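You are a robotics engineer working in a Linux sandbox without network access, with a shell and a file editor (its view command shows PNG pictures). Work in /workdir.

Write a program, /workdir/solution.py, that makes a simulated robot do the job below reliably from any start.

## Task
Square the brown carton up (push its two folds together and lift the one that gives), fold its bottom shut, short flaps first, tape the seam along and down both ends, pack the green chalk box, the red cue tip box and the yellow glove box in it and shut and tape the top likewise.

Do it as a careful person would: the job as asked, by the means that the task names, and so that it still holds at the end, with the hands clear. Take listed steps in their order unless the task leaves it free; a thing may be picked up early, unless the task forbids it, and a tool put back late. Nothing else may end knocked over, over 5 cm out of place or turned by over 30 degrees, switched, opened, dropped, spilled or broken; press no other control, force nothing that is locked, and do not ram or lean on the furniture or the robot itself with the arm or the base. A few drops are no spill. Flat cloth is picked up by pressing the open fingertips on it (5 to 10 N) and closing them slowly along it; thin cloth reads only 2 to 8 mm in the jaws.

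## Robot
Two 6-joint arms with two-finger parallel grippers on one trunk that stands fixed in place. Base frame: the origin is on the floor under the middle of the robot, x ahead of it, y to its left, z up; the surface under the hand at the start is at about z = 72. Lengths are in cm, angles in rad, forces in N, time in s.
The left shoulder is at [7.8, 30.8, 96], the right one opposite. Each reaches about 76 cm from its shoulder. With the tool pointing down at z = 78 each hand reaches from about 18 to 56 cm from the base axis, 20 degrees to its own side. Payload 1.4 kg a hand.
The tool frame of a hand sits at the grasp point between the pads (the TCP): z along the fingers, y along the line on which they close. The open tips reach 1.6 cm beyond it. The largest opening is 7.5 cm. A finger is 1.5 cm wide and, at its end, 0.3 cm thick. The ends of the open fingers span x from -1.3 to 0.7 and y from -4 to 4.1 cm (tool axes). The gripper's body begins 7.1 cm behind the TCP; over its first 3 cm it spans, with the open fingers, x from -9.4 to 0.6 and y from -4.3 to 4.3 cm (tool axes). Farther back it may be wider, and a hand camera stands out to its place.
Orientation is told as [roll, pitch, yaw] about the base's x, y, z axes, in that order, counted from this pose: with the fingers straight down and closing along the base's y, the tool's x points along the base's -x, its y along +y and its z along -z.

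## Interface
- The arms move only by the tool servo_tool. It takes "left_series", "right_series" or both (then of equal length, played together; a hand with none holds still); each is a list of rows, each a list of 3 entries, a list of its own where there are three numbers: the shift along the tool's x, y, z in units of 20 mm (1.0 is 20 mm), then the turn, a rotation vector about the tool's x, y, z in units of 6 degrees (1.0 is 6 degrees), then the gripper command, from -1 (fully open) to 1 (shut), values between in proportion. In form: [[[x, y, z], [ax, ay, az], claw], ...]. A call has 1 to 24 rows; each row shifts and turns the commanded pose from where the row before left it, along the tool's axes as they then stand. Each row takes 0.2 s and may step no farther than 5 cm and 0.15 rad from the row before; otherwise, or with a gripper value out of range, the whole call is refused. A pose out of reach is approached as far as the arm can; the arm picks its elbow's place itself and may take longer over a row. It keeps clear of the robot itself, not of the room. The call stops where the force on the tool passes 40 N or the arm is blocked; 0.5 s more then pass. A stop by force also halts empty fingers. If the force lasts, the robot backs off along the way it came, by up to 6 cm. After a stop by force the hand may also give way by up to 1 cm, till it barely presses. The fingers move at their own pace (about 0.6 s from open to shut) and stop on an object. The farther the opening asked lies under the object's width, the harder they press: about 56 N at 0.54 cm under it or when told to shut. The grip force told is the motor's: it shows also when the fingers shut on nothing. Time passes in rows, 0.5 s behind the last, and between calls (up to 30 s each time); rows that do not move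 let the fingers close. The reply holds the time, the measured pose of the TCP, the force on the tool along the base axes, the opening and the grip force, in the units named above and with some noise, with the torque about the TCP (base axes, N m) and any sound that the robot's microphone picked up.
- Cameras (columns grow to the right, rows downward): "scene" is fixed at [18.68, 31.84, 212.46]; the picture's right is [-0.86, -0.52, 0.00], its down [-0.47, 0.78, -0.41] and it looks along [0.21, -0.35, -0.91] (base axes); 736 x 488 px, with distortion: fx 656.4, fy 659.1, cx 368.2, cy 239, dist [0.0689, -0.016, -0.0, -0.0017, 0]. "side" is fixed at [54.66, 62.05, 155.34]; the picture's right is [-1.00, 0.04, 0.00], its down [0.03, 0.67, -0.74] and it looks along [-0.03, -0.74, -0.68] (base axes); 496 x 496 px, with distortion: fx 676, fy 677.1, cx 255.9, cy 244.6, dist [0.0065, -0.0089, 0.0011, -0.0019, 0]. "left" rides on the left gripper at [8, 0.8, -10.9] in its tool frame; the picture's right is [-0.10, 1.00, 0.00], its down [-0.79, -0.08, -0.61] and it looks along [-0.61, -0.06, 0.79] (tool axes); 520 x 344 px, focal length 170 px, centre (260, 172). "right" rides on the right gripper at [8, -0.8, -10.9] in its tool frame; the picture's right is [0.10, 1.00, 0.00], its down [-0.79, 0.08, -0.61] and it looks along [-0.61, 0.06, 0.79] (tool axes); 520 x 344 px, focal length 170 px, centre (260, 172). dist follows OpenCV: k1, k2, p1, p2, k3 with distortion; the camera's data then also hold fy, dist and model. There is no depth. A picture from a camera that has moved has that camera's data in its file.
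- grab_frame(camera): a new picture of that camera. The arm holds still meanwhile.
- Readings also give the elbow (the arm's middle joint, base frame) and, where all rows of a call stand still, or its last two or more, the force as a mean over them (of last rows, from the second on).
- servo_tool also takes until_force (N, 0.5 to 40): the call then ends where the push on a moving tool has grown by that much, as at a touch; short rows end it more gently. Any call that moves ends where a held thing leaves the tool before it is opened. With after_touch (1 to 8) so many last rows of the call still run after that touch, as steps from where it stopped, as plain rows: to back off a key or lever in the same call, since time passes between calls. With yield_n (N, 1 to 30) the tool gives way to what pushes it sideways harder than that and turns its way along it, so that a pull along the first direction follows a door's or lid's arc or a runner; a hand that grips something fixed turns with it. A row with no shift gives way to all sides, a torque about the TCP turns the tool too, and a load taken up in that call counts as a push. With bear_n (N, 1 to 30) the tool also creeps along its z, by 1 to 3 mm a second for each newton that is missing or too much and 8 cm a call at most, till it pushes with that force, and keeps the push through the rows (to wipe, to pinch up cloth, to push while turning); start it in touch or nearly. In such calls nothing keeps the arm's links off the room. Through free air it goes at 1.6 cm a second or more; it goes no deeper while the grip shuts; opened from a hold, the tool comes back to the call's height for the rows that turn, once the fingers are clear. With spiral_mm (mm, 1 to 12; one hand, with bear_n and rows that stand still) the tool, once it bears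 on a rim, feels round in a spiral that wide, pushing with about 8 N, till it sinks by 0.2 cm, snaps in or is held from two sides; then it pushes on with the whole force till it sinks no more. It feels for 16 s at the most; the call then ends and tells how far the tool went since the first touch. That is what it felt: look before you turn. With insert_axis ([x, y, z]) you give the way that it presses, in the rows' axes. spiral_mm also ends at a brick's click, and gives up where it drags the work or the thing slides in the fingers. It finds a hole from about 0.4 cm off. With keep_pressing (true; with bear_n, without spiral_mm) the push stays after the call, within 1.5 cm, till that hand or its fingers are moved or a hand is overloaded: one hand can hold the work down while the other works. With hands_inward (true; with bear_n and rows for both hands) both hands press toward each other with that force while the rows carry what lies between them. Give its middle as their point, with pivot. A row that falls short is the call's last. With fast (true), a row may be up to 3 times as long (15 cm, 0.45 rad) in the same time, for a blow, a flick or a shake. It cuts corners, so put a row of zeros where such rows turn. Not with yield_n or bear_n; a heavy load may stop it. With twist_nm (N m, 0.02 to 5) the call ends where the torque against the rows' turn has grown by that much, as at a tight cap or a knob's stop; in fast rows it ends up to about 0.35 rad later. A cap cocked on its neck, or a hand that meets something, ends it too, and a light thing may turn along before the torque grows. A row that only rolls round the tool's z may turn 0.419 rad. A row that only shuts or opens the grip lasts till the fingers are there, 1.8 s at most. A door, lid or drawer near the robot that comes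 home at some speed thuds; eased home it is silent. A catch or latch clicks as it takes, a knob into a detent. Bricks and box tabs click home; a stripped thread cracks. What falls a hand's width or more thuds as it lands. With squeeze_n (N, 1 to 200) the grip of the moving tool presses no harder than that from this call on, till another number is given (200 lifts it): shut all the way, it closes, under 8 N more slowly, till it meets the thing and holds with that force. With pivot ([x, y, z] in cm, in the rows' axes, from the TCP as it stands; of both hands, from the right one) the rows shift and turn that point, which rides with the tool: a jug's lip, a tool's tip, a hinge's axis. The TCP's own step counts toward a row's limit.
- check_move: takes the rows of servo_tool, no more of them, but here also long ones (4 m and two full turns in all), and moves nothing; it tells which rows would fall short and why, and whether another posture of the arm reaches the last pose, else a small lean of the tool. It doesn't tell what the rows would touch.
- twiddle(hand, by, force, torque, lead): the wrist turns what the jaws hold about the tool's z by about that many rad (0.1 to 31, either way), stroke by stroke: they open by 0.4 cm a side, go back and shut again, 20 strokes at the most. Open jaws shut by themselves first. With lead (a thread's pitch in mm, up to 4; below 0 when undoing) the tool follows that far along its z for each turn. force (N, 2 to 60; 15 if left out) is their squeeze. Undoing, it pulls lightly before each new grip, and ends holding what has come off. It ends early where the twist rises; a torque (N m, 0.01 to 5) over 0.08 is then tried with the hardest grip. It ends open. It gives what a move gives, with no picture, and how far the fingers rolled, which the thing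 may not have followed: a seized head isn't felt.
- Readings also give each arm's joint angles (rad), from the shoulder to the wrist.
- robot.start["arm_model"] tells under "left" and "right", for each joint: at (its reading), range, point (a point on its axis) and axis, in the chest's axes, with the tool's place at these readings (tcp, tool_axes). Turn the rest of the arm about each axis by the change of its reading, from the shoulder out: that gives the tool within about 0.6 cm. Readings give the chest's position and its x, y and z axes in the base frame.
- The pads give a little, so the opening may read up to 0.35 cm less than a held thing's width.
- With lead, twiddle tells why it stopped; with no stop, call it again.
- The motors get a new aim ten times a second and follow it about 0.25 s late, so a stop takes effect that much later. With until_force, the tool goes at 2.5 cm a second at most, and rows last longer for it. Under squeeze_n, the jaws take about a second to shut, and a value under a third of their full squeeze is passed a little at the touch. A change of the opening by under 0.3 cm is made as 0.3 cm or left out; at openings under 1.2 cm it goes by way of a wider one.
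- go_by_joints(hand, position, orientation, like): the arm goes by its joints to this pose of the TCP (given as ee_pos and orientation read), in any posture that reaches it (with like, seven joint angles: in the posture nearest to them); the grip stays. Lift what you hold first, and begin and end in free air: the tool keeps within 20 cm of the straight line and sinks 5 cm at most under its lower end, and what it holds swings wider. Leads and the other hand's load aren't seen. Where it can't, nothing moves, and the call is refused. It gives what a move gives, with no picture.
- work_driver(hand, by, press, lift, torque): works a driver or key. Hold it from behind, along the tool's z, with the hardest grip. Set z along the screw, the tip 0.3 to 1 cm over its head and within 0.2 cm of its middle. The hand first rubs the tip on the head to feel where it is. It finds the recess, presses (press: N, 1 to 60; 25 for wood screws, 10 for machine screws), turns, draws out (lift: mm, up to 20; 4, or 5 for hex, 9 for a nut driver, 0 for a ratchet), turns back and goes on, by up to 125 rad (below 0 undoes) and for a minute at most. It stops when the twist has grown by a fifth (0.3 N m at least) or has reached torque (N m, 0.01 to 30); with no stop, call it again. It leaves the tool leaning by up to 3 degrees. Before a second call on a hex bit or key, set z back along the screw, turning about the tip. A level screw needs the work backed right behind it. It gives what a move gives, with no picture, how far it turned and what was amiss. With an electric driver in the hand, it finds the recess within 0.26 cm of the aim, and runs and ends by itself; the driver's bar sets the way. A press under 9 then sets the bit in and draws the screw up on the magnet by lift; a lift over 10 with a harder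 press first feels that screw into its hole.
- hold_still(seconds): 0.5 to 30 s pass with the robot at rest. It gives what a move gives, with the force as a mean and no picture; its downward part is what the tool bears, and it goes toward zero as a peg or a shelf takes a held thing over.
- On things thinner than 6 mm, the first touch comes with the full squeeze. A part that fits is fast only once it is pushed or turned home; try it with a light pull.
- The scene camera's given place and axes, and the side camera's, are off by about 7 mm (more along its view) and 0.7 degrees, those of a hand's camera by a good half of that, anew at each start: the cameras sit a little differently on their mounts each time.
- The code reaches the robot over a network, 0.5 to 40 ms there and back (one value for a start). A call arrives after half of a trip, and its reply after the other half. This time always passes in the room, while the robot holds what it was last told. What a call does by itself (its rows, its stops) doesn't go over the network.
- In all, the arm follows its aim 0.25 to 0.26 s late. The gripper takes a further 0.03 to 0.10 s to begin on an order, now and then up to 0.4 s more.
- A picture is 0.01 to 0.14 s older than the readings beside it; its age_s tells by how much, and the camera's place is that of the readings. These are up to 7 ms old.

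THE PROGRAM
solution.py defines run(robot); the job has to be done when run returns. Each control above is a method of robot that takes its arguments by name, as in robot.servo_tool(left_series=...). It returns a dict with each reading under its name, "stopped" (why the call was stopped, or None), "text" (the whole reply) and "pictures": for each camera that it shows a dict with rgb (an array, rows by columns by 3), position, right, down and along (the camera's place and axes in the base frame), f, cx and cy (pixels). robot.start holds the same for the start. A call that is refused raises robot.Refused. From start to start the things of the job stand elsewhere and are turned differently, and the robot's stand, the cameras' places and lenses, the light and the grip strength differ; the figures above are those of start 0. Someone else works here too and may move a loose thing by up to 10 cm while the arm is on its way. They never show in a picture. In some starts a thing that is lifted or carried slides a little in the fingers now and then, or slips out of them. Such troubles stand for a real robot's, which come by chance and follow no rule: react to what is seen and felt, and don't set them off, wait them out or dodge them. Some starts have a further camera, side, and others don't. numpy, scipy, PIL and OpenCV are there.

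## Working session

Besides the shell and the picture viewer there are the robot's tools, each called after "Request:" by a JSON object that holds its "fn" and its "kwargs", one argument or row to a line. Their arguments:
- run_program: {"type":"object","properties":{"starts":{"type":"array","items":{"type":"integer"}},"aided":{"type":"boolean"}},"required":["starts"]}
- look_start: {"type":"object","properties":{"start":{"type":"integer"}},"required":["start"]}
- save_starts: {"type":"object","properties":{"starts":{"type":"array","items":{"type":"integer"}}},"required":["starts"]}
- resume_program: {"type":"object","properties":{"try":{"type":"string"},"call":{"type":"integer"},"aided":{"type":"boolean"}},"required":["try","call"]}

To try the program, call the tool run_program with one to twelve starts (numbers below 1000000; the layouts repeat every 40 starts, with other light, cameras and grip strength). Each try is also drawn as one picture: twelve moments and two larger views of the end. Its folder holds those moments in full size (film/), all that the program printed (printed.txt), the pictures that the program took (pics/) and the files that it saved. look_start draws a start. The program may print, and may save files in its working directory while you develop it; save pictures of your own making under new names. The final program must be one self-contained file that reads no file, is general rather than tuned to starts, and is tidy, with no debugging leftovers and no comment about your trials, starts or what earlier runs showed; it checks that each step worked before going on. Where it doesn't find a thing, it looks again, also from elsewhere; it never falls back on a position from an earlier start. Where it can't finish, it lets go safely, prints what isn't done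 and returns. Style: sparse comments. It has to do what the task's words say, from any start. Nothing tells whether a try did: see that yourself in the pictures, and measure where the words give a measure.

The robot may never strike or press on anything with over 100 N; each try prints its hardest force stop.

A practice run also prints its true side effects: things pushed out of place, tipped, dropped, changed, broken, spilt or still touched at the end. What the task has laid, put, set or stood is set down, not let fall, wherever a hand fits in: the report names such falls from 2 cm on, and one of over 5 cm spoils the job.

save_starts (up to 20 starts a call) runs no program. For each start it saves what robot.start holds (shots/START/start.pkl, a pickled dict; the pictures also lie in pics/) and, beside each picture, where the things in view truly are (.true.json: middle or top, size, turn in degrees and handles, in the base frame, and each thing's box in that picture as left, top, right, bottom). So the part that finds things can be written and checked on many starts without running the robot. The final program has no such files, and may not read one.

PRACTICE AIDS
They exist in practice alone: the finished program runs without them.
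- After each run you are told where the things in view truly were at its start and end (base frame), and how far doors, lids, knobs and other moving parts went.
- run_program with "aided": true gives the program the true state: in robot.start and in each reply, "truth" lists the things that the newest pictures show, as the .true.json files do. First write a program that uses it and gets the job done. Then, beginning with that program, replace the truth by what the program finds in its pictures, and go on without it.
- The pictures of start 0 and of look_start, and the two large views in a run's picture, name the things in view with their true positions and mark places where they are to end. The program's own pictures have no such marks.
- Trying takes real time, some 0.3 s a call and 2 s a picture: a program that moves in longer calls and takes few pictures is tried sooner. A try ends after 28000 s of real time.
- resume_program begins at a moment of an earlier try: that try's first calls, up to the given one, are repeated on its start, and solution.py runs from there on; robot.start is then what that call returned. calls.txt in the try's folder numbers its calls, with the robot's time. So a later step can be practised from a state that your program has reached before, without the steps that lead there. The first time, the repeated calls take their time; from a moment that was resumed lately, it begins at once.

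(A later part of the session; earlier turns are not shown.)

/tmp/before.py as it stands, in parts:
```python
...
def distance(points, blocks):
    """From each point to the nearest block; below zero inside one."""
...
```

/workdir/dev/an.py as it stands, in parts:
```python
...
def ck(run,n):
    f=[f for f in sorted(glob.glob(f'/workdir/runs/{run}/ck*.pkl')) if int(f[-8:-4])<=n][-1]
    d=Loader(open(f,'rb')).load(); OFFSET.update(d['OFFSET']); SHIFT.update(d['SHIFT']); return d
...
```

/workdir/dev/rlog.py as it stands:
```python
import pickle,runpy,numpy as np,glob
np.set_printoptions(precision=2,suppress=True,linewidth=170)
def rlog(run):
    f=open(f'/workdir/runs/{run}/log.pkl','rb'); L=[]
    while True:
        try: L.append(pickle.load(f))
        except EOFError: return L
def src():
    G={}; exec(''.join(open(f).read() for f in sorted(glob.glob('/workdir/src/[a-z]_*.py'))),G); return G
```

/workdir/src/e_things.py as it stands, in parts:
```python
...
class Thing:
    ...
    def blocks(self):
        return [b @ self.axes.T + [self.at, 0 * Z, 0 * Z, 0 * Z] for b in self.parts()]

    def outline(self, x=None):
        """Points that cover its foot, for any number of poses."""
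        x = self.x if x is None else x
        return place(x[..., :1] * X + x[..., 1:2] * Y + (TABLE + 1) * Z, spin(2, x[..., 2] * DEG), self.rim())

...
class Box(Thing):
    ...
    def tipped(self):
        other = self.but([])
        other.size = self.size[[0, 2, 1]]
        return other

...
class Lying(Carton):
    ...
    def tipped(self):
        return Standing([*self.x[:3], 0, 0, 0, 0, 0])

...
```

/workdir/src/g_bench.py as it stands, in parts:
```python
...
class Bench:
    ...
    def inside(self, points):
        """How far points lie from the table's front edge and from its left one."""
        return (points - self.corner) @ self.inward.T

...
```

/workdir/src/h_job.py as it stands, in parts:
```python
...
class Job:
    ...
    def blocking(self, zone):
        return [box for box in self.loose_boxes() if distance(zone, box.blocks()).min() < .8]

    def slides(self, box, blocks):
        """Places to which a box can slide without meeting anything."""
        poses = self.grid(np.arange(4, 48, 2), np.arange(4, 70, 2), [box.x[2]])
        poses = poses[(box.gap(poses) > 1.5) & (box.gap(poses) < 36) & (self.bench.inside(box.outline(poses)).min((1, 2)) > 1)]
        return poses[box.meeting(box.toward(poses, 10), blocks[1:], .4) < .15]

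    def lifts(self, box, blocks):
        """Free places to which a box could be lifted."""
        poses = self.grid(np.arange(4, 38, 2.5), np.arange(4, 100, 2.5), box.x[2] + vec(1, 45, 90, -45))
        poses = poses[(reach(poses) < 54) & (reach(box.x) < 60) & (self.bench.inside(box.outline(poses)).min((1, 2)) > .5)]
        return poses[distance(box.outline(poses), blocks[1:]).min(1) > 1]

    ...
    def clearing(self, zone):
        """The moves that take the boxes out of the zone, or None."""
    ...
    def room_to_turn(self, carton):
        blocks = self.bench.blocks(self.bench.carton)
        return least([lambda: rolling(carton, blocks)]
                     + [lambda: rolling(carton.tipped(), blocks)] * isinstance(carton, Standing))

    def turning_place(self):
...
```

View /workdir/v/a.jpg

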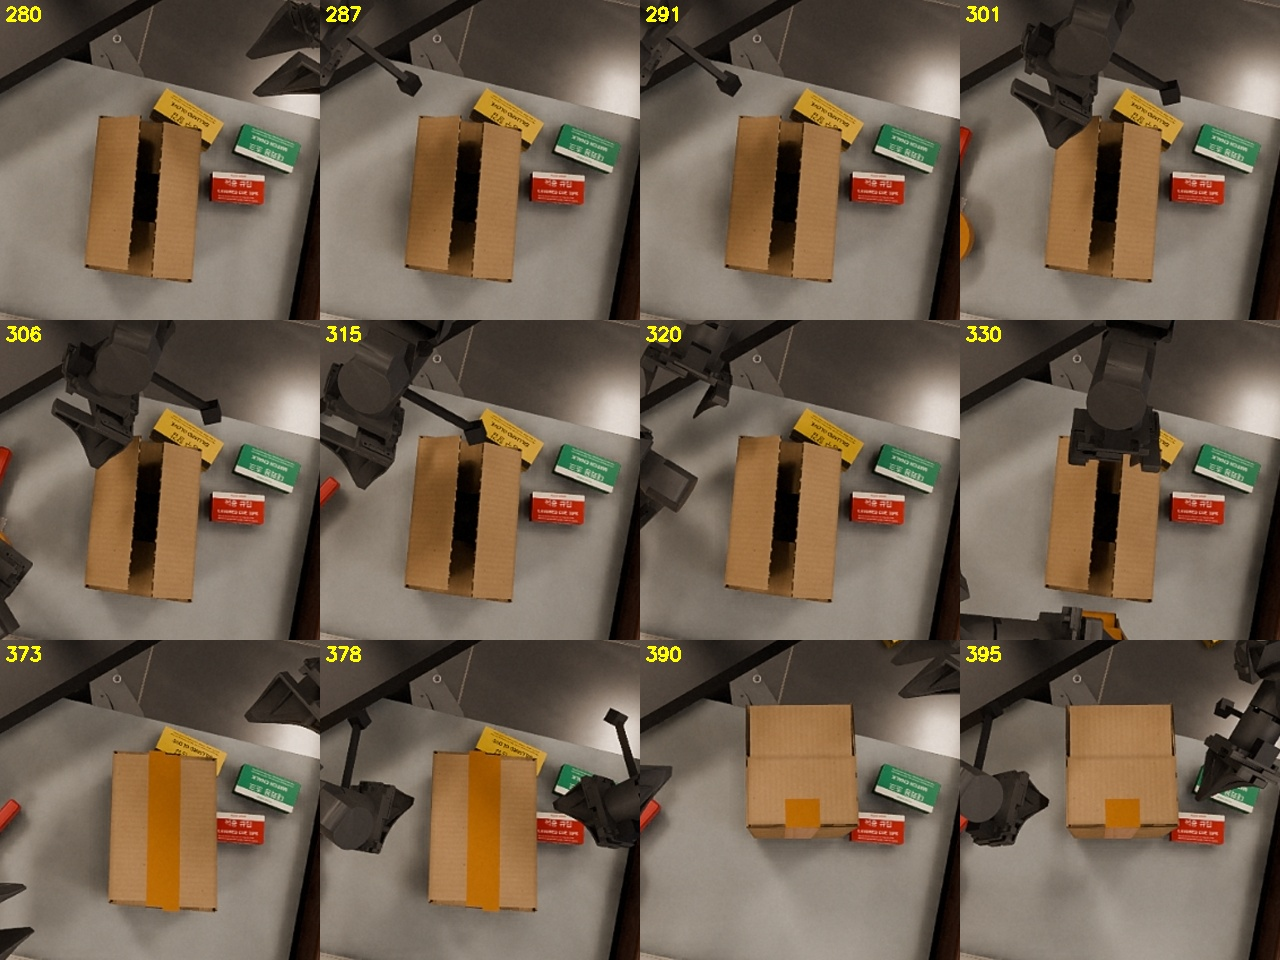

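```bash
cd /workdir && wc -l src/*.py && cat src/h_job.py
```

```text
   346 src/a_geo.py
   273 src/b_arm.py
   131 src/c_see.py
   191 src/d_fit.py
   202 src/e_things.py
   760 src/f_steps.py
   249 src/g_bench.py
   556 src/h_job.py
  2708 total


# ---------------------------------------------------------------- the job

def cheapest(poses, cost, check, tries=25, enough=.9):
    """The cheapest pose for which check gives room enough; each that fails makes those like it dearer."""
    scaled, dear, best = poses * np.resize([1, 1, .2], poses.shape[1]), cost.copy(), (-np.inf, None)
    for k in range(tries):
        i = dear.argmin()
        if dear[i] > 1e5:
            break
        spare = check(poses[i])
        best = max(best, (5 * min(spare, enough) - cost[i] / 10, poses[i]), key=lambda entry: entry[0])
        if spare >= enough:
            break
        dear += min(2 + 3 * (enough - spare), 10) * np.exp(-((scaled - scaled[i]) ** 2).sum(1) / max(18, k))
        dear[i] = np.inf
    if best[1] is None:
        raise Trouble('there is no room on the table')
    return best[1]


def least(plans, enough=0):
    """The least room in a row of plans; those after one that has too little are not made."""
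    spare = 3
    for plan in plans:
        spare = min(spare, plan().room)
        if spare < enough:
            break
    return spare


def reach(poses):
    return np.min([norm(poses[..., :2] - BASE[h][:2], axis=-1) for h in HANDS], 0)


def unless(allowed):
    return np.where(allowed, 0, 1e6)


class Job:
    def __init__(self, robot):
        self.arms = Arms(robot)
        self.bench = Bench(self.arms)
        self.work, self.home, self.troubles = None, None, 0

    # ------------------------------------------------------------ doing a step

    def get_ready(self, plan, thing):
        arms, bench, hands = self.arms, self.bench, list(plan.ready)
        hulls = {h: hull(chain(h, joints(h, way.p, way.R)[0]), way.opening or 0, arms.load[h].balls)
                 for h, way in plan.ready.items()}
        hands.sort(key=lambda h: -apart(hulls[h], arms.hull(OTHER[h])))
        first, sweep = hands[0], np.vstack([plan.sweep, hulls[hands[0]]])
        if apart(sweep, arms.hull(OTHER[first])) < 4.5:
            bench.watch(OTHER[first], thing, sweep)
        bench.go(first, plan.ready[first])
        if hands[1:] and bench.go(hands[1], plan.ready[hands[1]]):
            arms.travel(first, plan.ready[first], bench.blocks())

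    def perform(self, thing, planner):
        """Plan a step, go to its start, make sure that the thing still lies there, and act."""
        off = np.inf
        for _ in range(4):
            plan = planner()
            if plan.room < -1.2:
                raise Trouble('the arms have no room for it')
            self.get_ready(plan, thing)
            if off > 2:
                off = self.bench.glance(thing)
                if off is None:
                    before = thing.but([])
                    self.bench.look(thing)
                    off = max(before.gap(thing.x), 1)
                if off > .6:
                    continue
            try:
                return plan.act(self.arms)
            except Trouble:
                for h, way in plan.ready.items():
                    SHUNNED[h].append(way.R)
                raise
        raise Trouble(f'the {thing.name} does not stay in place')

    def step(self, thing, planner, doubt=1.5):
        """Do a step on a thing and look at what has come of it."""
        expected = self.perform(thing, planner)
        if expected is not None:
            thing.x = expected.x
        self.bench.look(thing, doubt)

    def recover(self, thing):
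        """Let go, put back what is still held, and look for what has slipped out."""
        arms, bench, things = self.arms, self.bench, [thing]
        arms.wait(1)
        for h, load in arms.load.items():
            if load.thing and arms.width(h) < .8:
                load.thing.x, arms.load[h] = load.thing.carried(load.origin, *arms.pose(h)), EMPTY
                things += [load.thing] * (load.thing is not thing)
        arms.let_go()
        for h in filter(arms.carrying, HANDS):
            bench.set_down(h)
        for thing in things:
            with suppress(Trouble):
                bench.look(thing, 3)

    def until(self, done, act, thing, tries=3):
        """Act till it is done, recovering from trouble."""
        why = 'it does not get there'
        for _ in range(tries):
            if done():
                return
            try:
                act()
            except Trouble as trouble:
                why, self.troubles = str(trouble), self.troubles + 1
                print('Trouble:', why)
                self.recover(thing())
        if not done():
            raise Trouble(why)

    def tip(self, planner):
        """Tip the carton by a quarter turn, and see how far it has gone over."""
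        bench, carton = self.bench, self.bench.carton
        try:
            tipped = self.perform(carton, lambda: planner(carton, bench.blocks(carton)))
        except Trouble:
            self.arms.let_go()
            turns = (0, 60, -60) if isinstance(carton, Lying) else (0,)
            bench.identify(*bench.seek(carton, *(carton.tipped().but(carton.x[2] + a, 2) for a in turns)))
            raise
        bench.identify(tipped, carton)

    def standing_up(self, carton, blocks):
        return standing_up(carton, self.work, blocks, self.bench.safe)

    # ------------------------------------------------------------ choosing places

    def grid(self, back, along, turns):
        """Poses given by their distances from the table's edges."""
        back, along, turns = combinations(back, along, turns)
        return np.c_[(self.bench.corner + np.c_[back, along] @ self.bench.inward)[:, :2], turns]

    def loose_boxes(self):
        return [box for box in self.bench.boxes if not box.floor]

    def crowding(self, points):
        """The cost of the boxes that would have to give way to the points."""
        deep = np.array([np.maximum(1.2 - distance(points, box.blocks()).min(-1), 0) for box in self.loose_boxes()])
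        return (12 * (deep > .4) + 3 * deep).sum(0)

    def blocking(self, zone):
        return [box for box in self.loose_boxes() if distance(zone, box.blocks()).min() < .8]

    def slides(self, box, blocks):
        """Places to which a box can slide without meeting anything."""
        poses = self.grid(np.arange(4, 48, 2), np.arange(4, 70, 2), [box.x[2]])
        poses = poses[(box.gap(poses) > 1.5) & (box.gap(poses) < 36) & (self.bench.inside(box.outline(poses)).min((1, 2)) > 1)]
        return poses[box.meeting(box.toward(poses, 10), blocks[1:], .4) < .15]

    def lifts(self, box, blocks):
        """Free places to which a box could be lifted."""
        poses = self.grid(np.arange(4, 38, 2.5), np.arange(4, 100, 2.5), box.x[2] + vec(1, 45, 90, -45))
        poses = poses[(reach(poses) < 54) & (reach(box.x) < 60) & (self.bench.inside(box.outline(poses)).min((1, 2)) > .5)]
        return poses[distance(box.outline(poses), blocks[1:]).min(1) > 1]

    def parking(self, box, zone, blocks):
        """A place for a box that is clear of the zone and within reach, or None."""
        def clear(points):
            return distance((points - (poses * [1, 1, 0] + TABLE * Z)[:, None]) @ spin(2, poses[:, 2] * DEG), box.parts()).min(1)

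        def check(x):
            return (sliding if x[2] == box.x[2] else lifting)(box, x, blocks).room

        poses = np.vstack([self.slides(box, blocks), self.lifts(box, blocks)])
        poses = poses[(clear(zone) > 1.6) & (reach(poses) < 70)]
        if len(poses):
            cost = (norm(poses[:, :2] - box.x[:2], axis=1) / 3 + 6 * (poses[:, 2] != box.x[2])
                    + np.maximum(reach(poses) - 48, 0) / 3
                    + np.maximum(30 - poses[:, 0], 0) + np.maximum(24 - norm(poses[:, :2] - self.home.x[:2] - [8, 0], axis=1), 0)
                    + np.maximum(3 - clear(zone), 0) + 4 * np.maximum(3 - clear(Standing(np.zeros(8)).outline(self.work)), 0))
            goal = cheapest(poses, cost, check, 10)
            return goal if check(goal) > 0 else None

    def clearing(self, zone):
        """The moves that take the boxes out of the zone, or None."""
        for order in itertools.permutations(self.blocking(zone)):
            moves = []
            for i, box in enumerate(order):
                goal = self.parking(box, zone, self.bench.blocks(*order[:i + 1]) + [
                    grown(b, .6) for other, x in moves for b in other.but(x).blocks()])
                if goal is None:
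                    break
                moves.append((box, goal))
            else:
                return moves

    def squaring_zone(self, x):
        """Points that the flat carton passes on its way to x, and where the left fingers need room there."""
        carton = self.bench.carton
        fingers = vec([-13.5, 0, 1], [-15, -2, 1], [-15, 2, 1], [-17, -1, 1], [-13.5, -4, 1], [-13.5, 4, 1], [1, -15, 1])
        return np.concatenate([carton.outline(carton.x[:3] + u * (x - carton.x[:3])) for u in (.33, .66, 1)]
                              + [place(x * [1, 1, 0] + TABLE * Z, spin(2, x[..., 2] * DEG), fingers)], -2)

    def room_to_square(self, carton, blocks):
        return least([lambda: overfolding(shoved(carton).but(30, 3), blocks), lambda: squaring(carton, blocks),
                      lambda: self.standing_up(shoved(carton).but(88, 3), blocks)], -1)

    def squaring_place(self):
        bench, carton, boxes = self.bench, self.bench.carton, self.loose_boxes()
        dx, dy, turned = combinations(np.arange(-14, 17, 2), np.arange(-16, 19, 2), np.arange(-18, 73, 6))
        poses = carton.x[:3] + np.c_[dx, dy, turned]
        at, e = poses * [1, 1, 0] + TABLE * Z, heading(poses[:, 2])
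        feet = np.stack([at - 14 * e, at + 29 * e, at - 12 * np.cross(Z, e)], 1)
        flap, fold = ((at + along * e - aside * np.cross(Z, e))[:, 0] for along, aside in ((0, 28), (27.5, 12.6)))
        fits = (np.minimum(flap, fold) > 15.5) & (feet[:, 1, 0] > 18.5) & (bench.inside(feet).min((1, 2)) > 1)
        poses, fold = (a[fits & (abs(poses[:, 2] + 120) < 26)] for a in (poses, fold))
        zone, others = self.squaring_zone(poses), bench.blocks(carton, *boxes)[1:]
        behind = poses * [1, 1, 0] + (TABLE + 1) * Z + 32 * heading(poses[:, 2])
        gap, now = carton.gap(poses), intrusion(self.squaring_zone(carton.x[:3]), others)
        cost = (gap / 3 + 3 * (gap > 0) + self.crowding(zone) + np.maximum(abs(poses[:, 2] + 122) - 9, 0) / 3
                + 2 * np.maximum(18.2 - fold, 0) * (gap > 0)
                + np.maximum(bench.inside(poses * [1, 1, 0])[:, 0] - 20, 0) + np.maximum(5 - distance(behind, others), 0)
                + np.maximum(3 - distance(carton.outline(poses), others).min(1), 0)
                + unless(intrusion(zone, others) < 1.2 * now + .1))

        def check(x):
            zone = self.squaring_zone(x)
            blocks = bench.blocks(carton, *self.blocking(zone))
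            spare = self.room_to_square(carton.but(x), blocks)
            if spare > 0 and carton.gap(x):
                spare = min(spare, dragging(carton, x, blocks).room)
            return min(spare, -1) if spare > 0 and self.clearing(zone) is None else spare

        return cheapest(poses, cost, check, 40)

    def way_to(self, x):
        """Points that the standing carton passes on its way to x."""
        now = self.bench.carton.x
        carton = Standing([*now[:2], x[2] + wrap(now[2] - x[2], 180), 0, 0, 0, 0, 0])
        return np.vstack([carton.outline(pose) for pose in carton.toward(x, 4)])

    def room_to_close(self, carton, gone, enough=0):
        """The least room in folding and taping the carton where it stands, once these other things are gone."""
        bench, gun, plain = self.bench, self.bench.gun, carton.but([0, 0, 0, 0, 0], 3)
        shorts, longs = plain.but([92, 92], 4), plain.but([92, 92, 50, 50], 4)
        blocks, bare = bench.blocks(bench.carton, *gone), bench.blocks(bench.carton, gun, *gone)
        return least([lambda: taping(longs, bare), lambda: folding_shorts(plain, blocks),
                      lambda: folding_long(shorts, 2, blocks), lambda: folding_long(shorts.but(50, 6), 3, blocks),
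                      lambda: taking(gun.but(self.gun_place(longs, bare)), bare + longs.blocks())]
                     + [lambda: rolling(plain, blocks), lambda: rolling(plain.tipped(), blocks)] * (not carton.upright), enough)

    def working_place(self):
        """Where the carton can be shut and taped either way up; the arms do it best on a line across the table."""
        bench, carton = self.bench, Standing(np.zeros(8))
        poses = self.grid(np.arange(10, 29, 1.5), np.arange(14, 46, 1.5), np.arange(130, 156, 2.5))
        far, left, feet = poses[:, :2] @ heading(-45)[:2], poses[:, :2] @ heading(45)[:2], carton.outline(poses)
        cost = (abs(left - np.interp(far, [24, 30, 36, 42], [31, 29, 24.5, 18.5])) / 1.5 + abs(far - 34.5) / 2
                + abs(poses[:, 2] - np.interp(far, [24, 33, 38, 42], [147, 140, 140, 145])) / 3 + self.crowding(feet)
                + 2 * np.maximum(4 - distance(feet, bench.gun.blocks()).min(1), 0) + unless(bench.safe(feet) > 1))

        def check(x):
            spare = min(self.room_to_close(Standing([*x, 0, 0, 0, 0, 0], upright), bench.boxes, -2)
                        for upright in {bench.carton.upright, True})
            return -1 if spare > 0 and self.work is not None and self.clearing(self.way_to(x)) is None else spare

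        return cheapest(poses, cost, check, 20, 1)

    def gun_place(self, carton, blocks):
        """The nearest place from which the gun can be picked up and where it is out of the carton's way."""
        bench, gun = self.bench, self.bench.gun
        dx, dy, turned = combinations(np.arange(-4, 25, 2), np.arange(-16, 21, 2), np.arange(-90, 11, 10))
        poses = gun.x + np.c_[dx, dy, turned]
        grasp = poses[:, 0] + (spin(2, poses[:, 2] * DEG) @ HOLD[0])[:, 0]
        poses = poses[(grasp > 20) & (grasp < 36) & (abs(poses[:, 2] + 85) < 45)]
        gap = distance(gun.outline(poses), carton.blocks()[:4]).min(1)
        cost = (gun.gap(poses) / 2 + 2 * np.maximum(6 - gap, 0)
                + unless((gap > 1) & (gun.meeting(gun.toward(poses, 3), blocks[1:], 1.5) < .3)
                         & (bench.safe(gun.outline(poses)) > 0)))
        return cheapest(poses, cost, lambda x: taking(gun.but(x), blocks + carton.blocks()).room, 80, 1.3)

    # ------------------------------------------------------------ the steps

    def slide(self, box, goal):
        before, goal = box.but([]), box.x + (goal - box.x) * min(1, 18 / norm(goal[:2] - box.x[:2]))
        self.step(box, lambda: sliding(box, goal, self.bench.blocks(box)), 2)
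        if norm(box.at - before.at) < norm(goal[:2] - before.x[:2]) / 3:
            box.pressure = 10

    def topple(self, box):
        """Lay a box that has rolled onto its edge flat again."""
        blocks = self.bench.blocks(box)
        goals = [box.x + way * box.axes[:, 1] for way in (5, -5)]
        self.slide(box, min(goals, key=lambda x: box.meeting([x], blocks[1:]) + reach(x) / 20
                            + 5 * (self.bench.inside(box.outline(x)).min() < 2) - min(sliding(box, x, blocks).room, 0)))

    def clear(self, zone):
        """Take the boxes out of the zone, as far as there are places for them."""
        moves = []

        def done():
            moves[:] = self.clearing(zone) or []
            return not moves

        def act():
            box, goal = moves[0]
            if goal[2] == box.x[2]:
                return self.slide(box, goal)
            self.bench.set_down(*self.perform(box, lambda: lifting(box, goal, self.bench.blocks(box))))
            self.bench.look(box)

        self.until(done, act, lambda: moves[0][0], 6)

    def square(self):
        bench, carton, tried = self.bench, self.bench.carton, []

        def planner():
            if carton.x[3] > 14:
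                return overfolding(carton, bench.blocks(carton))
            return squaring(carton, bench.blocks(carton), (0, .1, -.1)[len(tried) % 3], 30 if len(tried) > 1 else 25)

        def act():
            if carton.x[3] > 14:
                cramped = planner().room < -.5
            else:
                cramped = self.room_to_square(carton, bench.blocks(carton)) < (.8 if len(tried) > 2 else .3)
            if cramped:
                goal = self.squaring_place()
                self.clear(self.squaring_zone(goal))
                if carton.gap(goal) > 2:
                    return self.step(carton, lambda: dragging(carton, goal, bench.blocks(carton)))
            try:
                self.step(carton, planner)
            finally:
                tried.append(carton.x[3])

        self.until(lambda: carton.x[3] > 76, act, lambda: carton, 20)

    def drag(self, goal):
        bench = self.bench
        self.step(bench.carton, lambda: shifting(bench.carton, goal, bench.blocks(bench.carton), bench.safe))

    def shift(self, spare=.6):
        """Drag the standing carton toward the working place till it stands well."""
        bench = self.bench

        def act():
            self.clear(self.way_to(self.work))
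            self.drag(self.work)

        with suppress(Trouble):
            self.until(lambda: self.workable(bench.carton, spare), act, lambda: bench.carton, 3)

    def workable(self, carton, spare):
        bench = self.bench
        if abs(carton.x[3]) > 10 or bench.safe(carton.outline()) < -1:
            return False
        return carton.gap(self.work) < 2 or self.room_to_close(carton, [], spare) > spare

    def stand_up(self):
        bench = self.bench
        if self.clearing(self.way_to(self.work)) is None:
            self.work = self.working_place()
        self.clear(self.way_to(self.work))

        def act():
            self.square()
            self.tip(self.standing_up)

        self.until(lambda: isinstance(bench.carton, Standing), act, lambda: bench.carton)
        self.shift()

    def move_gun(self, goal, good, tries=7):
        """Nudge the gun toward a goal, or tow it where that does not get on."""
        gun, moves = self.bench.gun, itertools.count()

        def act():
            pose, blocks, reluctance = goal(), self.bench.blocks(gun), 4 - 2 * next(moves)
            self.step(gun, lambda: better([nudging(gun, pose, blocks), towing(gun, pose, blocks, reluctance)]), 2)

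        self.until(good, act, lambda: gun, tries)

    def take_gun(self):
        bench, gun = self.bench, self.bench.gun

        def planner():
            return taking(gun, bench.blocks(gun))

        def goal(*gone):
            return self.gun_place(bench.carton, bench.blocks(gun, bench.carton, *gone))

        bench.look(gun)
        if planner().room <= .4:
            self.clear(np.vstack([gun.outline(x) for x in gun.toward(goal(*bench.boxes), 4)]))
        self.move_gun(goal, lambda: planner().room > .4 or gun.gap(goal()) < 1.5)
        self.perform(gun, planner)

    def fold(self):
        bench, carton, tried = self.bench, self.bench.carton, []
        if carton.upright:
            self.work = self.working_place()

        def act():
            k = 2 if carton.x[6] < 36 else 3
            if carton.x[6:].min() < 25:
                self.shift(.3)
            if carton.x[4:6].min() > 85:
                return self.step(carton, lambda: folding_long(carton, k, bench.blocks(carton)))
            tried.append(True)
            if len(tried) % 2 == 0 and carton.x[6:].max() < 8:
                self.step(carton, lambda: spreading(carton, bench.blocks(carton)))
            self.step(carton, lambda: folding_shorts(carton, bench.blocks(carton)))

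        self.until(lambda: carton.x[4:6].min() > 85 and carton.x[6:].min() > 36, act, lambda: carton, 9)

    def tape(self):
        """Tape the seam, and once more while the strip has not sounded and looked whole."""
        bench, carton, passes = self.bench, self.bench.carton, []

        def act():
            self.take_gun()
            sounded = self.perform(carton, lambda: taping(carton, bench.blocks(carton), bench.slip))
            bench.set_down('right')
            bench.look(carton, ends=True)
            seam, ends = np.split(bench.tape_seen(carton), [4])
            passes.append(int(sounded) + int(seam.min() > 0 and ends.min() > -.5))
            if not done():
                carton.x[6:] = 50

        def done():
            return sum(passes) >= 2 and passes[-1] > 0

        self.until(done, act, lambda: carton, 7)

    def room_to_turn(self, carton):
        blocks = self.bench.blocks(self.bench.carton)
        return least([lambda: rolling(carton, blocks)]
                     + [lambda: rolling(carton.tipped(), blocks)] * isinstance(carton, Standing))

    def turning_place(self):
        bench, carton = self.bench, self.bench.carton
        blocks, work = bench.blocks(carton), Standing([*self.work, 0, 0, 0, 0, 0])
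        home = (work if isinstance(carton, Standing) else work.tipped()).x[:3]
        poses = home + np.transpose(combinations(np.arange(-8, 7, 2), np.arange(-8, 13, 2), (-10, -5, 0, 5, 10)))
        cost = (carton.gap(poses) / 4 + carton.but(home).gap(poses) / 2 + 10 * carton.meeting(carton.toward(poses, 3), blocks[1:])
                + unless(bench.inside(poses * [1, 1, 0]).min(1) > min(bench.inside(home * [1, 1, 0]).min(), 10) - 1))
        return cheapest(poses, cost, lambda x: min(self.room_to_turn(carton.but(x)), hoisting(carton, x, blocks).room + .6))

    def turn_over(self):
        bench = self.bench

        def act():
            carton = bench.carton
            self.clear(carton.tipped().outline())
            if self.room_to_turn(carton) < .2:
                goal = self.turning_place()
                if carton.gap(goal) > 1.5:
                    return self.step(carton, lambda: hoisting(carton, goal, bench.blocks(carton)))
            self.tip(rolling)

        self.until(lambda: bench.carton.upright, act, lambda: bench.carton, 9)

    def packing_places(self, box, enough):
        """Where the carton and a box have to be for one hand to take the box and lower it in, or else to get nearer to that."""
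        bench, carton, most = self.bench, self.bench.carton, 52 if SLOTS[box.paint][0] else 46
        blocks = bench.blocks(carton, box)
        back, along = bench.inside(carton.at)
        stands = np.vstack([carton.x[:3], self.grid((12, 15), np.arange(16, 70, 3), [carton.x[2]]),
                            self.grid((back, back + 4), along + vec(-8, -4, 4, 8, 13), [carton.x[2]])])
        stands = stands[carton.meeting(carton.toward(stands, 6), bench.blocks(carton)[1:] + [UNDER_PLATE]) < .15]
        spots = self.slides(box, blocks)
        spots = np.vstack([box.x, spots[box.gap(spots) < 18]])
        i, j = combinations(range(len(stands)), range(len(spots)))
        paths = np.linspace(box.at + Z, spots * [1, 1, 0] + (TABLE + 1) * Z, 8, axis=1)
        clear = np.array([distance(paths, carton.but(x).blocks()[:4]) for x in stands])
        far, barred = [], []
        for h in HANDS:
            stand, spot, out = ((x - BASE[h]) * [1, 1, 0] for x in (stands[i], spots[j], box.x))
            far.append(np.maximum(norm(stand, axis=1) - most + 2, 0)
                       + np.maximum(norm(spot, axis=1) - most, 0) * np.where(j, 1.5, 1))
            barred.append(5 * max(norm(out) - 74, 0)
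                          + (norm(out) > 64) * np.maximum(19 - abs(np.cross(stand, unit(out))[:, 2]), 0) * 2)
        cost = (6 * (i > 0) + carton.gap(stands)[i] / 4 + 4 * (j > 0) + box.gap(spots)[j] / 6 + np.min(far, 0) + np.min(barred, 0)
                + (j > 0) * (unless(clear.min(2).ravel() > 4.5) + np.maximum(9 - clear[..., -1].ravel(), 0)))

        def check(x):
            there = carton.but(x[:3])
            if not box.gap(x[3:]):
                return packing(there, box, blocks).room
            spare = 2 * sliding(box, x[3:], blocks + [grown(b, .6) for b in there.blocks()]).room - 1
            return spare if spare < -.5 else np.clip(packing(there, box.but(x[3:]), blocks).room, -.5, spare)

        found = cheapest(np.c_[stands[i], spots[j]], cost, check, 110, enough)
        return found[:3], found[3:]

    def pack(self, box):
        bench, carton, before = self.bench, self.bench.carton, self.troubles

        def planner():
            return packing(carton, box, bench.blocks(carton, box))

        def done():
            if not box.floor and (abs((box.at - carton.at) @ carton.axes)[:2] < [9, 6]).all():
                box.floor = SLOTS[box.paint][1]
            return box.floor and not self.arms.carrying(*HANDS)

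        def act():
            bench.look(box)
            if box.on_edge:
                return self.topple(box)
            wanted = .3 + .3 * min(self.troubles - before, 4)
            if planner().room < wanted:
                stand, spot = self.packing_places(box, wanted + .3)
                if carton.gap(stand) > 1.5:
                    return self.drag(stand)
                if box.gap(spot) > 1:
                    return self.slide(box, spot)
            planned, (h, ways) = carton.but([]), self.perform(box, planner)
            self.perform(carton, lambda: lowering(carton, planned, box, h, ways))

        self.until(done, act, lambda: carton, 16)

    def put_gun_back(self):
        gun, goal = self.bench.gun, self.home.x
        self.bench.look(gun)
        with suppress(Trouble):
            self.move_gun(lambda: goal, lambda: gun.near(goal, 2.5, 15), 6)
        self.move_gun(lambda: goal, lambda: gun.near(goal, 4, 22), 4)

    def begin(self):
        self.bench.survey()
        self.home, self.work = self.bench.gun.but([]), self.working_place()

    def rest(self):
        for h in HANDS:
            self.bench.go(h, TOUR[h][-1])

    def steps(self):
        return [('finding the things', self.begin), ('squaring the carton up', self.square), ('standing it up', self.stand_up),
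                ('folding its bottom shut', self.fold), ('taping its bottom', self.tape), ('turning it over', self.turn_over),
                *((f'packing the {box.name}', lambda box=box: self.pack(box)) for box in self.bench.boxes),
                ('folding its top shut', self.fold), ('taping its top', self.tape),
                ('putting the tape gun back', self.put_gun_back), ('drawing the hands back', self.rest)]


def run(robot):
    job = Job(robot)
    steps = job.steps()
    for i, (name, step) in enumerate(steps):
        try:
            step()
        except Trouble as trouble:
            print(f'Stopped while {name}: {trouble}. Not done:', '; '.join(name for name, _ in steps[i:]))
            job.arms.let_go()
            return
    print('The carton is packed and taped.')
```

```bash
cd /workdir && cat src/e_things.py && grep -n "^def \|^class " src/f_steps.py
```

```text
# ---------------------------------------------------------------- the things on the table

class Thing:
    """Something whose numbers x begin with its place and turn on the table."""
    turns, roaming, ahead, floor = (0, -22, 22), 2.5, 0, 0

    def __init__(self, x):
        self.x = vec(*x)

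    @property
    def at(self):
        return vec(self.x[0], self.x[1], TABLE)

    @property
    def axes(self):
        return spin(2, self.x[2] * DEG)

    def but(self, values, first=0):
        """A copy with some of the numbers changed."""
        other = copy.copy(self)
        other.x = np.r_[self.x[:first], values, self.x[first + np.size(values):]]
        return other

    def blocks(self):
        return [b @ self.axes.T + [self.at, 0 * Z, 0 * Z, 0 * Z] for b in self.parts()]

    def outline(self, x=None):
        """Points that cover its foot, for any number of poses."""
        x = self.x if x is None else x
        return place(x[..., :1] * X + x[..., 1:2] * Y + (TABLE + 1) * Z, spin(2, x[..., 2] * DEG), self.rim())

    def rim(self):
        corners = np.vstack([SIGNS @ b for b in self.parts()])
        low, high = corners.min(0), corners.max(0)
        xs, ys = (np.linspace(a, b, int((b - a) / 2.5) + 2) for a, b in zip(low[:2], high[:2]))
        return np.vstack([np.transpose(combinations(*grid, [0])) for grid in (
            (xs, ys[[0, -1]]), (xs[[0, -1]], ys[1:-1]), (xs[2:-1:2], ys[2:-1:2]))])

    def meeting(self, poses, blocks, margin=1):
        """How much more than now its foot reaches into the blocks, at the worst pose of each way."""
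        worst = np.max([intrusion(self.outline(x), blocks, margin) for x in poses], 0)
        return np.maximum(worst - intrusion(self.outline(), blocks, margin), 0)

    def toward(self, goals, count):
        return [self.x[:3] + u * (goals[..., :3] - self.x[:3]) for u in np.arange(1, count + 1) / count]

    def carried(self, start, p, R):
        """Its pose on the table under a hand that took it at the start."""
        Q = R @ start.R.T
        return vec(*(p + Q @ (self.at - start.p))[:2], bearing(Q @ self.axes[:, 0]))

    def gap(self, x):
        """How far (cm) its ends lie from where they would be at x."""
        return norm(self.outline() - self.outline(x), axis=-1).max(-1)


class Box(Thing):
    spread, turns, across, least, pressure = (1, 1, 12), (0, 45, 90, 135), 5, .25, 7

    def __init__(self, paint):
        super().__init__([0, 0, 0])
        self.name, self.paint, self.size = paint + ' box', paint, BOXES[paint]

    @property
    def height(self):
        return self.size[2]

    @property
    def on_edge(self):
        return self.size[2] > self.size[1]

    def tipped(self):
        other = self.but([])
        other.size = self.size[[0, 2, 1]]
        return other

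    def parts(self):
        return [block((self.floor + self.height / 2) * Z, *np.diag(self.size / 2))]

    def shape(self, x):
        return {self.paint: posed(x, faces((self.floor + self.height / 2) * Z, self.size))}


def drum(middle, radius, height):
    """The top and the side of an upright cylinder as four-cornered pieces."""
    rim = middle + radius * heading(np.arange(0, 361, 40))
    return np.concatenate([disc(middle, radius), np.stack([rim[:-1], rim[1:], rim[1:] - height * Z, rim[:-1] - height * Z], 1)])


ROLLER, NECK = vec(10.4, -5.9, 3), vec(8.5, -3.5, 4.4)
STRIP = vec([[4.9, 2.4, .6], [4.9, 2.4, 5.3], [9.3, -6.45, 5.3], [9.3, -6.45, .6]])
NOSE = drum(ROLLER + 2.6 * Z, 1.3, 5.2)
GUN_PAINTS = {'roll': np.concatenate([drum(5.4 * Z, 5.45, 4.9), STRIP, NOSE[8:]]), 'dark': NOSE,
              'hub': np.concatenate([disc(5.45 * Z, 3.75), faces(vec(-13, -2.6, 2.9), vec(12, 1.9, 2.8))])}


class Gun(Thing):
    """It lies on its side; its axes start under the roll's middle, with x toward the nose."""
    name, paint, spread, height, across, least = 'tape gun', 'roll', (1, 1, 5), 4, 10, .25
    turns, roaming = (0, -12, 12, -24, 24), 1.2

    @staticmethod
    def middle(x):
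        return x[..., :2] + (spin(2, x[..., 2] * DEG) @ vec(-3.7, -.9, 0))[..., :2]

    def near(self, x, far, turned):
        return norm(self.middle(self.x) - self.middle(x)) < far and abs(self.x[2] - x[2]) < turned

    def parts(self):
        return [block(2.8 * Z, 5.4 * heading(a), 3.1 * heading(a + 90), 2.8 * Z) for a in (0, 60, 120)] + [
            block(vec(7.4, -4.9, 2.9), 4.2 * X, 2.2 * Y, 2.9 * Z),
            block(vec(7, -1.4, 2.9), 5.6 * heading(-50), heading(40), 2.9 * Z), block(vec(-12.2, -2.6, 2.2), 6.9 * X, Y, 2.2 * Z)]

    def rim(self):
        return np.vstack([5.4 * heading(np.arange(0, 360, 30)), np.linspace([-6, -2.6, 0], [-19.1, -2.6, 0], 5),
                          vec([0, 0, 0], [4.3, -6.5, 0], [7.8, -7, 0], [11.6, -7, 0], [11.6, -4.5, 0],
                              [8.9, -2.3, 0], [6.5, .6, 0])])

    def shape(self, x):
        return {paint: posed(x, pieces) for paint, pieces in GUN_PAINTS.items()}


class Carton(Thing):
    """Made of sheets, each given by its middle and two half edges."""
    name, paint, least, upright = 'carton', 'brown', .55, False

    def parts(self):
        return [block(m, a, b, .2 * unit(np.cross(a, b))) for m, a, b in zip(*(s[0] for s in self.sheets(self.x[None])))]

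    def shape(self, x):
        m, a, b = self.sheets(x)
        return {'brown': posed(x, np.stack([m - a - b, m + a - b, m + a + b, m - a + b], -2))}


class Lying(Carton):
    """On its front wall, whose middle is its place; x[3] is how far its end walls have risen."""
    spread, height, across, ahead = (1, 1, 3, 2), .8, 22, 7.5

    def tipped(self):
        return Standing([*self.x[:3], 0, 0, 0, 0, 0])

    def sheets(self, x):
        rise = tilted(X, Z, x[:, 3])
        end = (11 + .3 * rise[:, 2:]) * X
        ring = np.stack([.8 * Z - end, -end, end, end + 15 * rise + .8 * Z, 15 * rise + .8 * Z - end, .8 * Z - end], 1)
        return (ring[:, 1:] + ring[:, :-1]) / 2, np.diff(ring, axis=1) / 2, np.broadcast_to(12.55 * Y, (len(x), 5, 3))


class Standing(Carton):
    """x[3] is its skew, and x[4:] are the angles of its upper flaps: the short ones, then the long ones.

    Only a long flap that is half shut shows well in its outline; the others are known from what the hands have done."""
    height, across = 8, 16

    @property
    def spread(self):
        return np.r_[1, 1, 4, 3, .01, .01, np.where((self.x[6:] > 8) & (self.x[6:] < 89), 10, .01)]

    def __init__(self, x, upright=False):
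        super().__init__(x)
        self.upright, self.top = upright, 10.7 if upright else 18.1

    def sheets(self, x):
        long, short = np.broadcast_to(11.3 * X, (len(x), 3)), 7.7 * heading(x[:, 3] - 90)
        out, along = np.stack([long, -long, short, -short], 1), np.stack([short, -short, -long, long], 1)
        flap, wall = 3.75 * tilted(Z, unit(np.cross(along, Z)), x[:, 4:]), 0 * out + self.top / 2 * Z
        hinge = out * [.98, .97, 1] + (self.top - vec(.7, .7, .3, .3))[:, None] * Z
        found = [(out + wall, along, wall), (hinge + flap, .96 * along, flap)]
        if self.upright:
            found.append((0 * out[:, :1] + .6 * Z, long[:, None], short[:, None]))
        return [np.concatenate(column, 1) for column in zip(*found)]

    def rim(self):
        return Thing.rim(self.but([0, 90, 90, 90, 90], 3))

    def tipped(self):
        return Toppled([*(self.at + 8.7 * self.axes[:, 0])[:2], self.x[2]])

    def side(self, k):
        """The outward direction of wall k, and the middle of its flap's crease."""
        d = heading(self.x[2] + (0, 180, -90, 90)[k])
        return d, self.at + (11.1 * d + (self.top - .8) * Z if k < 2 else 7.4 * d + (self.top - .4) * Z)

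    def on_flap(self, k, angle, radius, gap):
        """A point over the outer face of flap k, and that face's direction."""
        d, crease = self.side(k)
        face = tilted(d, Z, angle)
        return crease + radius * tilted(Z, -d, angle) + gap * face, face


class Toppled(Carton):
    """On an end wall, open toward its x."""
    spread, height, across = (1, 1, 4), 11, 16

    def tipped(self):
        return Standing([*(self.at - 8.4 * self.axes[:, 0])[:2], self.x[2], 0, 0, 0, 0, 0], True)

    def sheets(self, x):
        m, a, b = (s[..., ::-1] for s in self.tipped().sheets(np.zeros((len(x), 8))))
        return m + [-9.1, 0, 11.4], a, b
10:def lone(options, ready, act):
14:def better(plans):
18:def dragging(carton, goal, blocks):
44:def near_fold(carton, angle):
49:def strength(h, P, R, push):
54:def shoved(carton):
58:def squaring(flat, blocks, higher=0, squeeze=25):
132:def on_end_wall(carton, R, angle, gap):
139:def overfolding(carton, blocks):
170:def carry(arms, h, ways):
183:def standing_up(carton, goal, blocks, safe):
223:def shifting(carton, goal, blocks, safe):
260:def bend(arms, h, carton, k, at, first=0, backed=True):
278:def spreading(carton, blocks):
300:def over_end(carton, k, R, aside, angle, opening=7.5, gap=.2):
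311:def folding_shorts(carton, blocks):
364:def folding_long(carton, k, blocks):
415:def taping(carton, blocks, slip=None):
503:def taking(gun, blocks):
527:def led(gun, goal, blocks, course, hold, R, turning):
539:def nudging(gun, goal, blocks):
560:def towing(gun, goal, blocks, reluctance):
585:def on_axle(carton, blocks, path, result):
632:def rolling(carton, blocks):
638:def hoisting(carton, goal, blocks):
647:def sliding(box, goal, blocks):
671:def grasps(box, flip, lean, offset):
677:def picking(options, h, box, p, R, then):
692:def lifting(box, goal, blocks):
709:def funnel(B, along, top):
716:def packing(carton, box, blocks):
742:def lowering(carton, planned, box, h, ways):
```

```bash
cd /workdir && cat > /tmp/a.py <<'EOF'
from an import *
run='133_start346'
d=ck(run,373); job=d['job']; b=job.bench; c=b.carton
print('work',job.work,'carton',c.x,'corner',b.corner)
z=c.tipped().outline(); print(z)
print([x.name for x in job.blocking(z)], job.clearing(z))
y=b.boxes[2]; print('inside',b.inside(y.outline()).min(0), 'gap', distance(y.outline(),c.blocks()).min())
print('slides',len(job.slides(y,b.blocks(y))),'lifts',len(job.lifts(y,b.blocks(y))))
print(job.room_to_turn(c), job.turning_place())
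d=ck(run,84); job=d['job']; print('work at 84',job.work)
EOF
dev/py /tmp/a.py
```

```text
work [ 42.17  -7.29 140.  ] carton [ 44.87  -1.77 147.17  -0.4   92.    92.04  90.    90.01] corner [47.97 31.99 72.  ]
[[49.49  4.65 73.  ]
 [40.92 -8.63 73.  ]
 [47.61  5.86 73.  ]
 [39.04 -7.41 73.  ]
 [45.73  7.08 73.  ]
 [37.16 -6.2  73.  ]
 [43.85  8.29 73.  ]
 [35.28 -4.99 73.  ]
 [41.97  9.5  73.  ]
 [33.4  -3.77 73.  ]
 [40.09 10.72 73.  ]
 [31.52 -2.56 73.  ]
 [38.21 11.93 73.  ]
 [29.64 -1.35 73.  ]
 [36.33 13.14 73.  ]
 [27.76 -0.13 73.  ]
 [34.45 14.36 73.  ]
 [25.88  1.08 73.  ]
 [48.26  2.75 73.  ]
 [47.04  0.86 73.  ]
 [45.82 -1.04 73.  ]
 [44.59 -2.94 73.  ]
 [43.37 -4.83 73.  ]
 [42.14 -6.73 73.  ]
 [33.22 12.46 73.  ]
 [32.   10.56 73.  ]
 [30.77  8.67 73.  ]
 [29.55  6.77 73.  ]
 [28.33  4.87 73.  ]
 [27.1   2.98 73.  ]
 [43.28  3.28 73.  ]
 [40.83 -0.51 73.  ]
 [38.38 -4.3  73.  ]
 [39.52  5.71 73.  ]
 [37.07  1.92 73.  ]
 [34.62 -1.88 73.  ]
 [35.76  8.14 73.  ]
 [33.31  4.34 73.  ]
 [30.86  0.55 73.  ]]
['yellow box'] None
inside [ 2.25 17.36] gap 0.050780907
slides 0 lifts 543
2.919846153259277 [ 42.17  -7.29 140.  ]
work at 84 [ 42.17  -7.29 140.  ]
```

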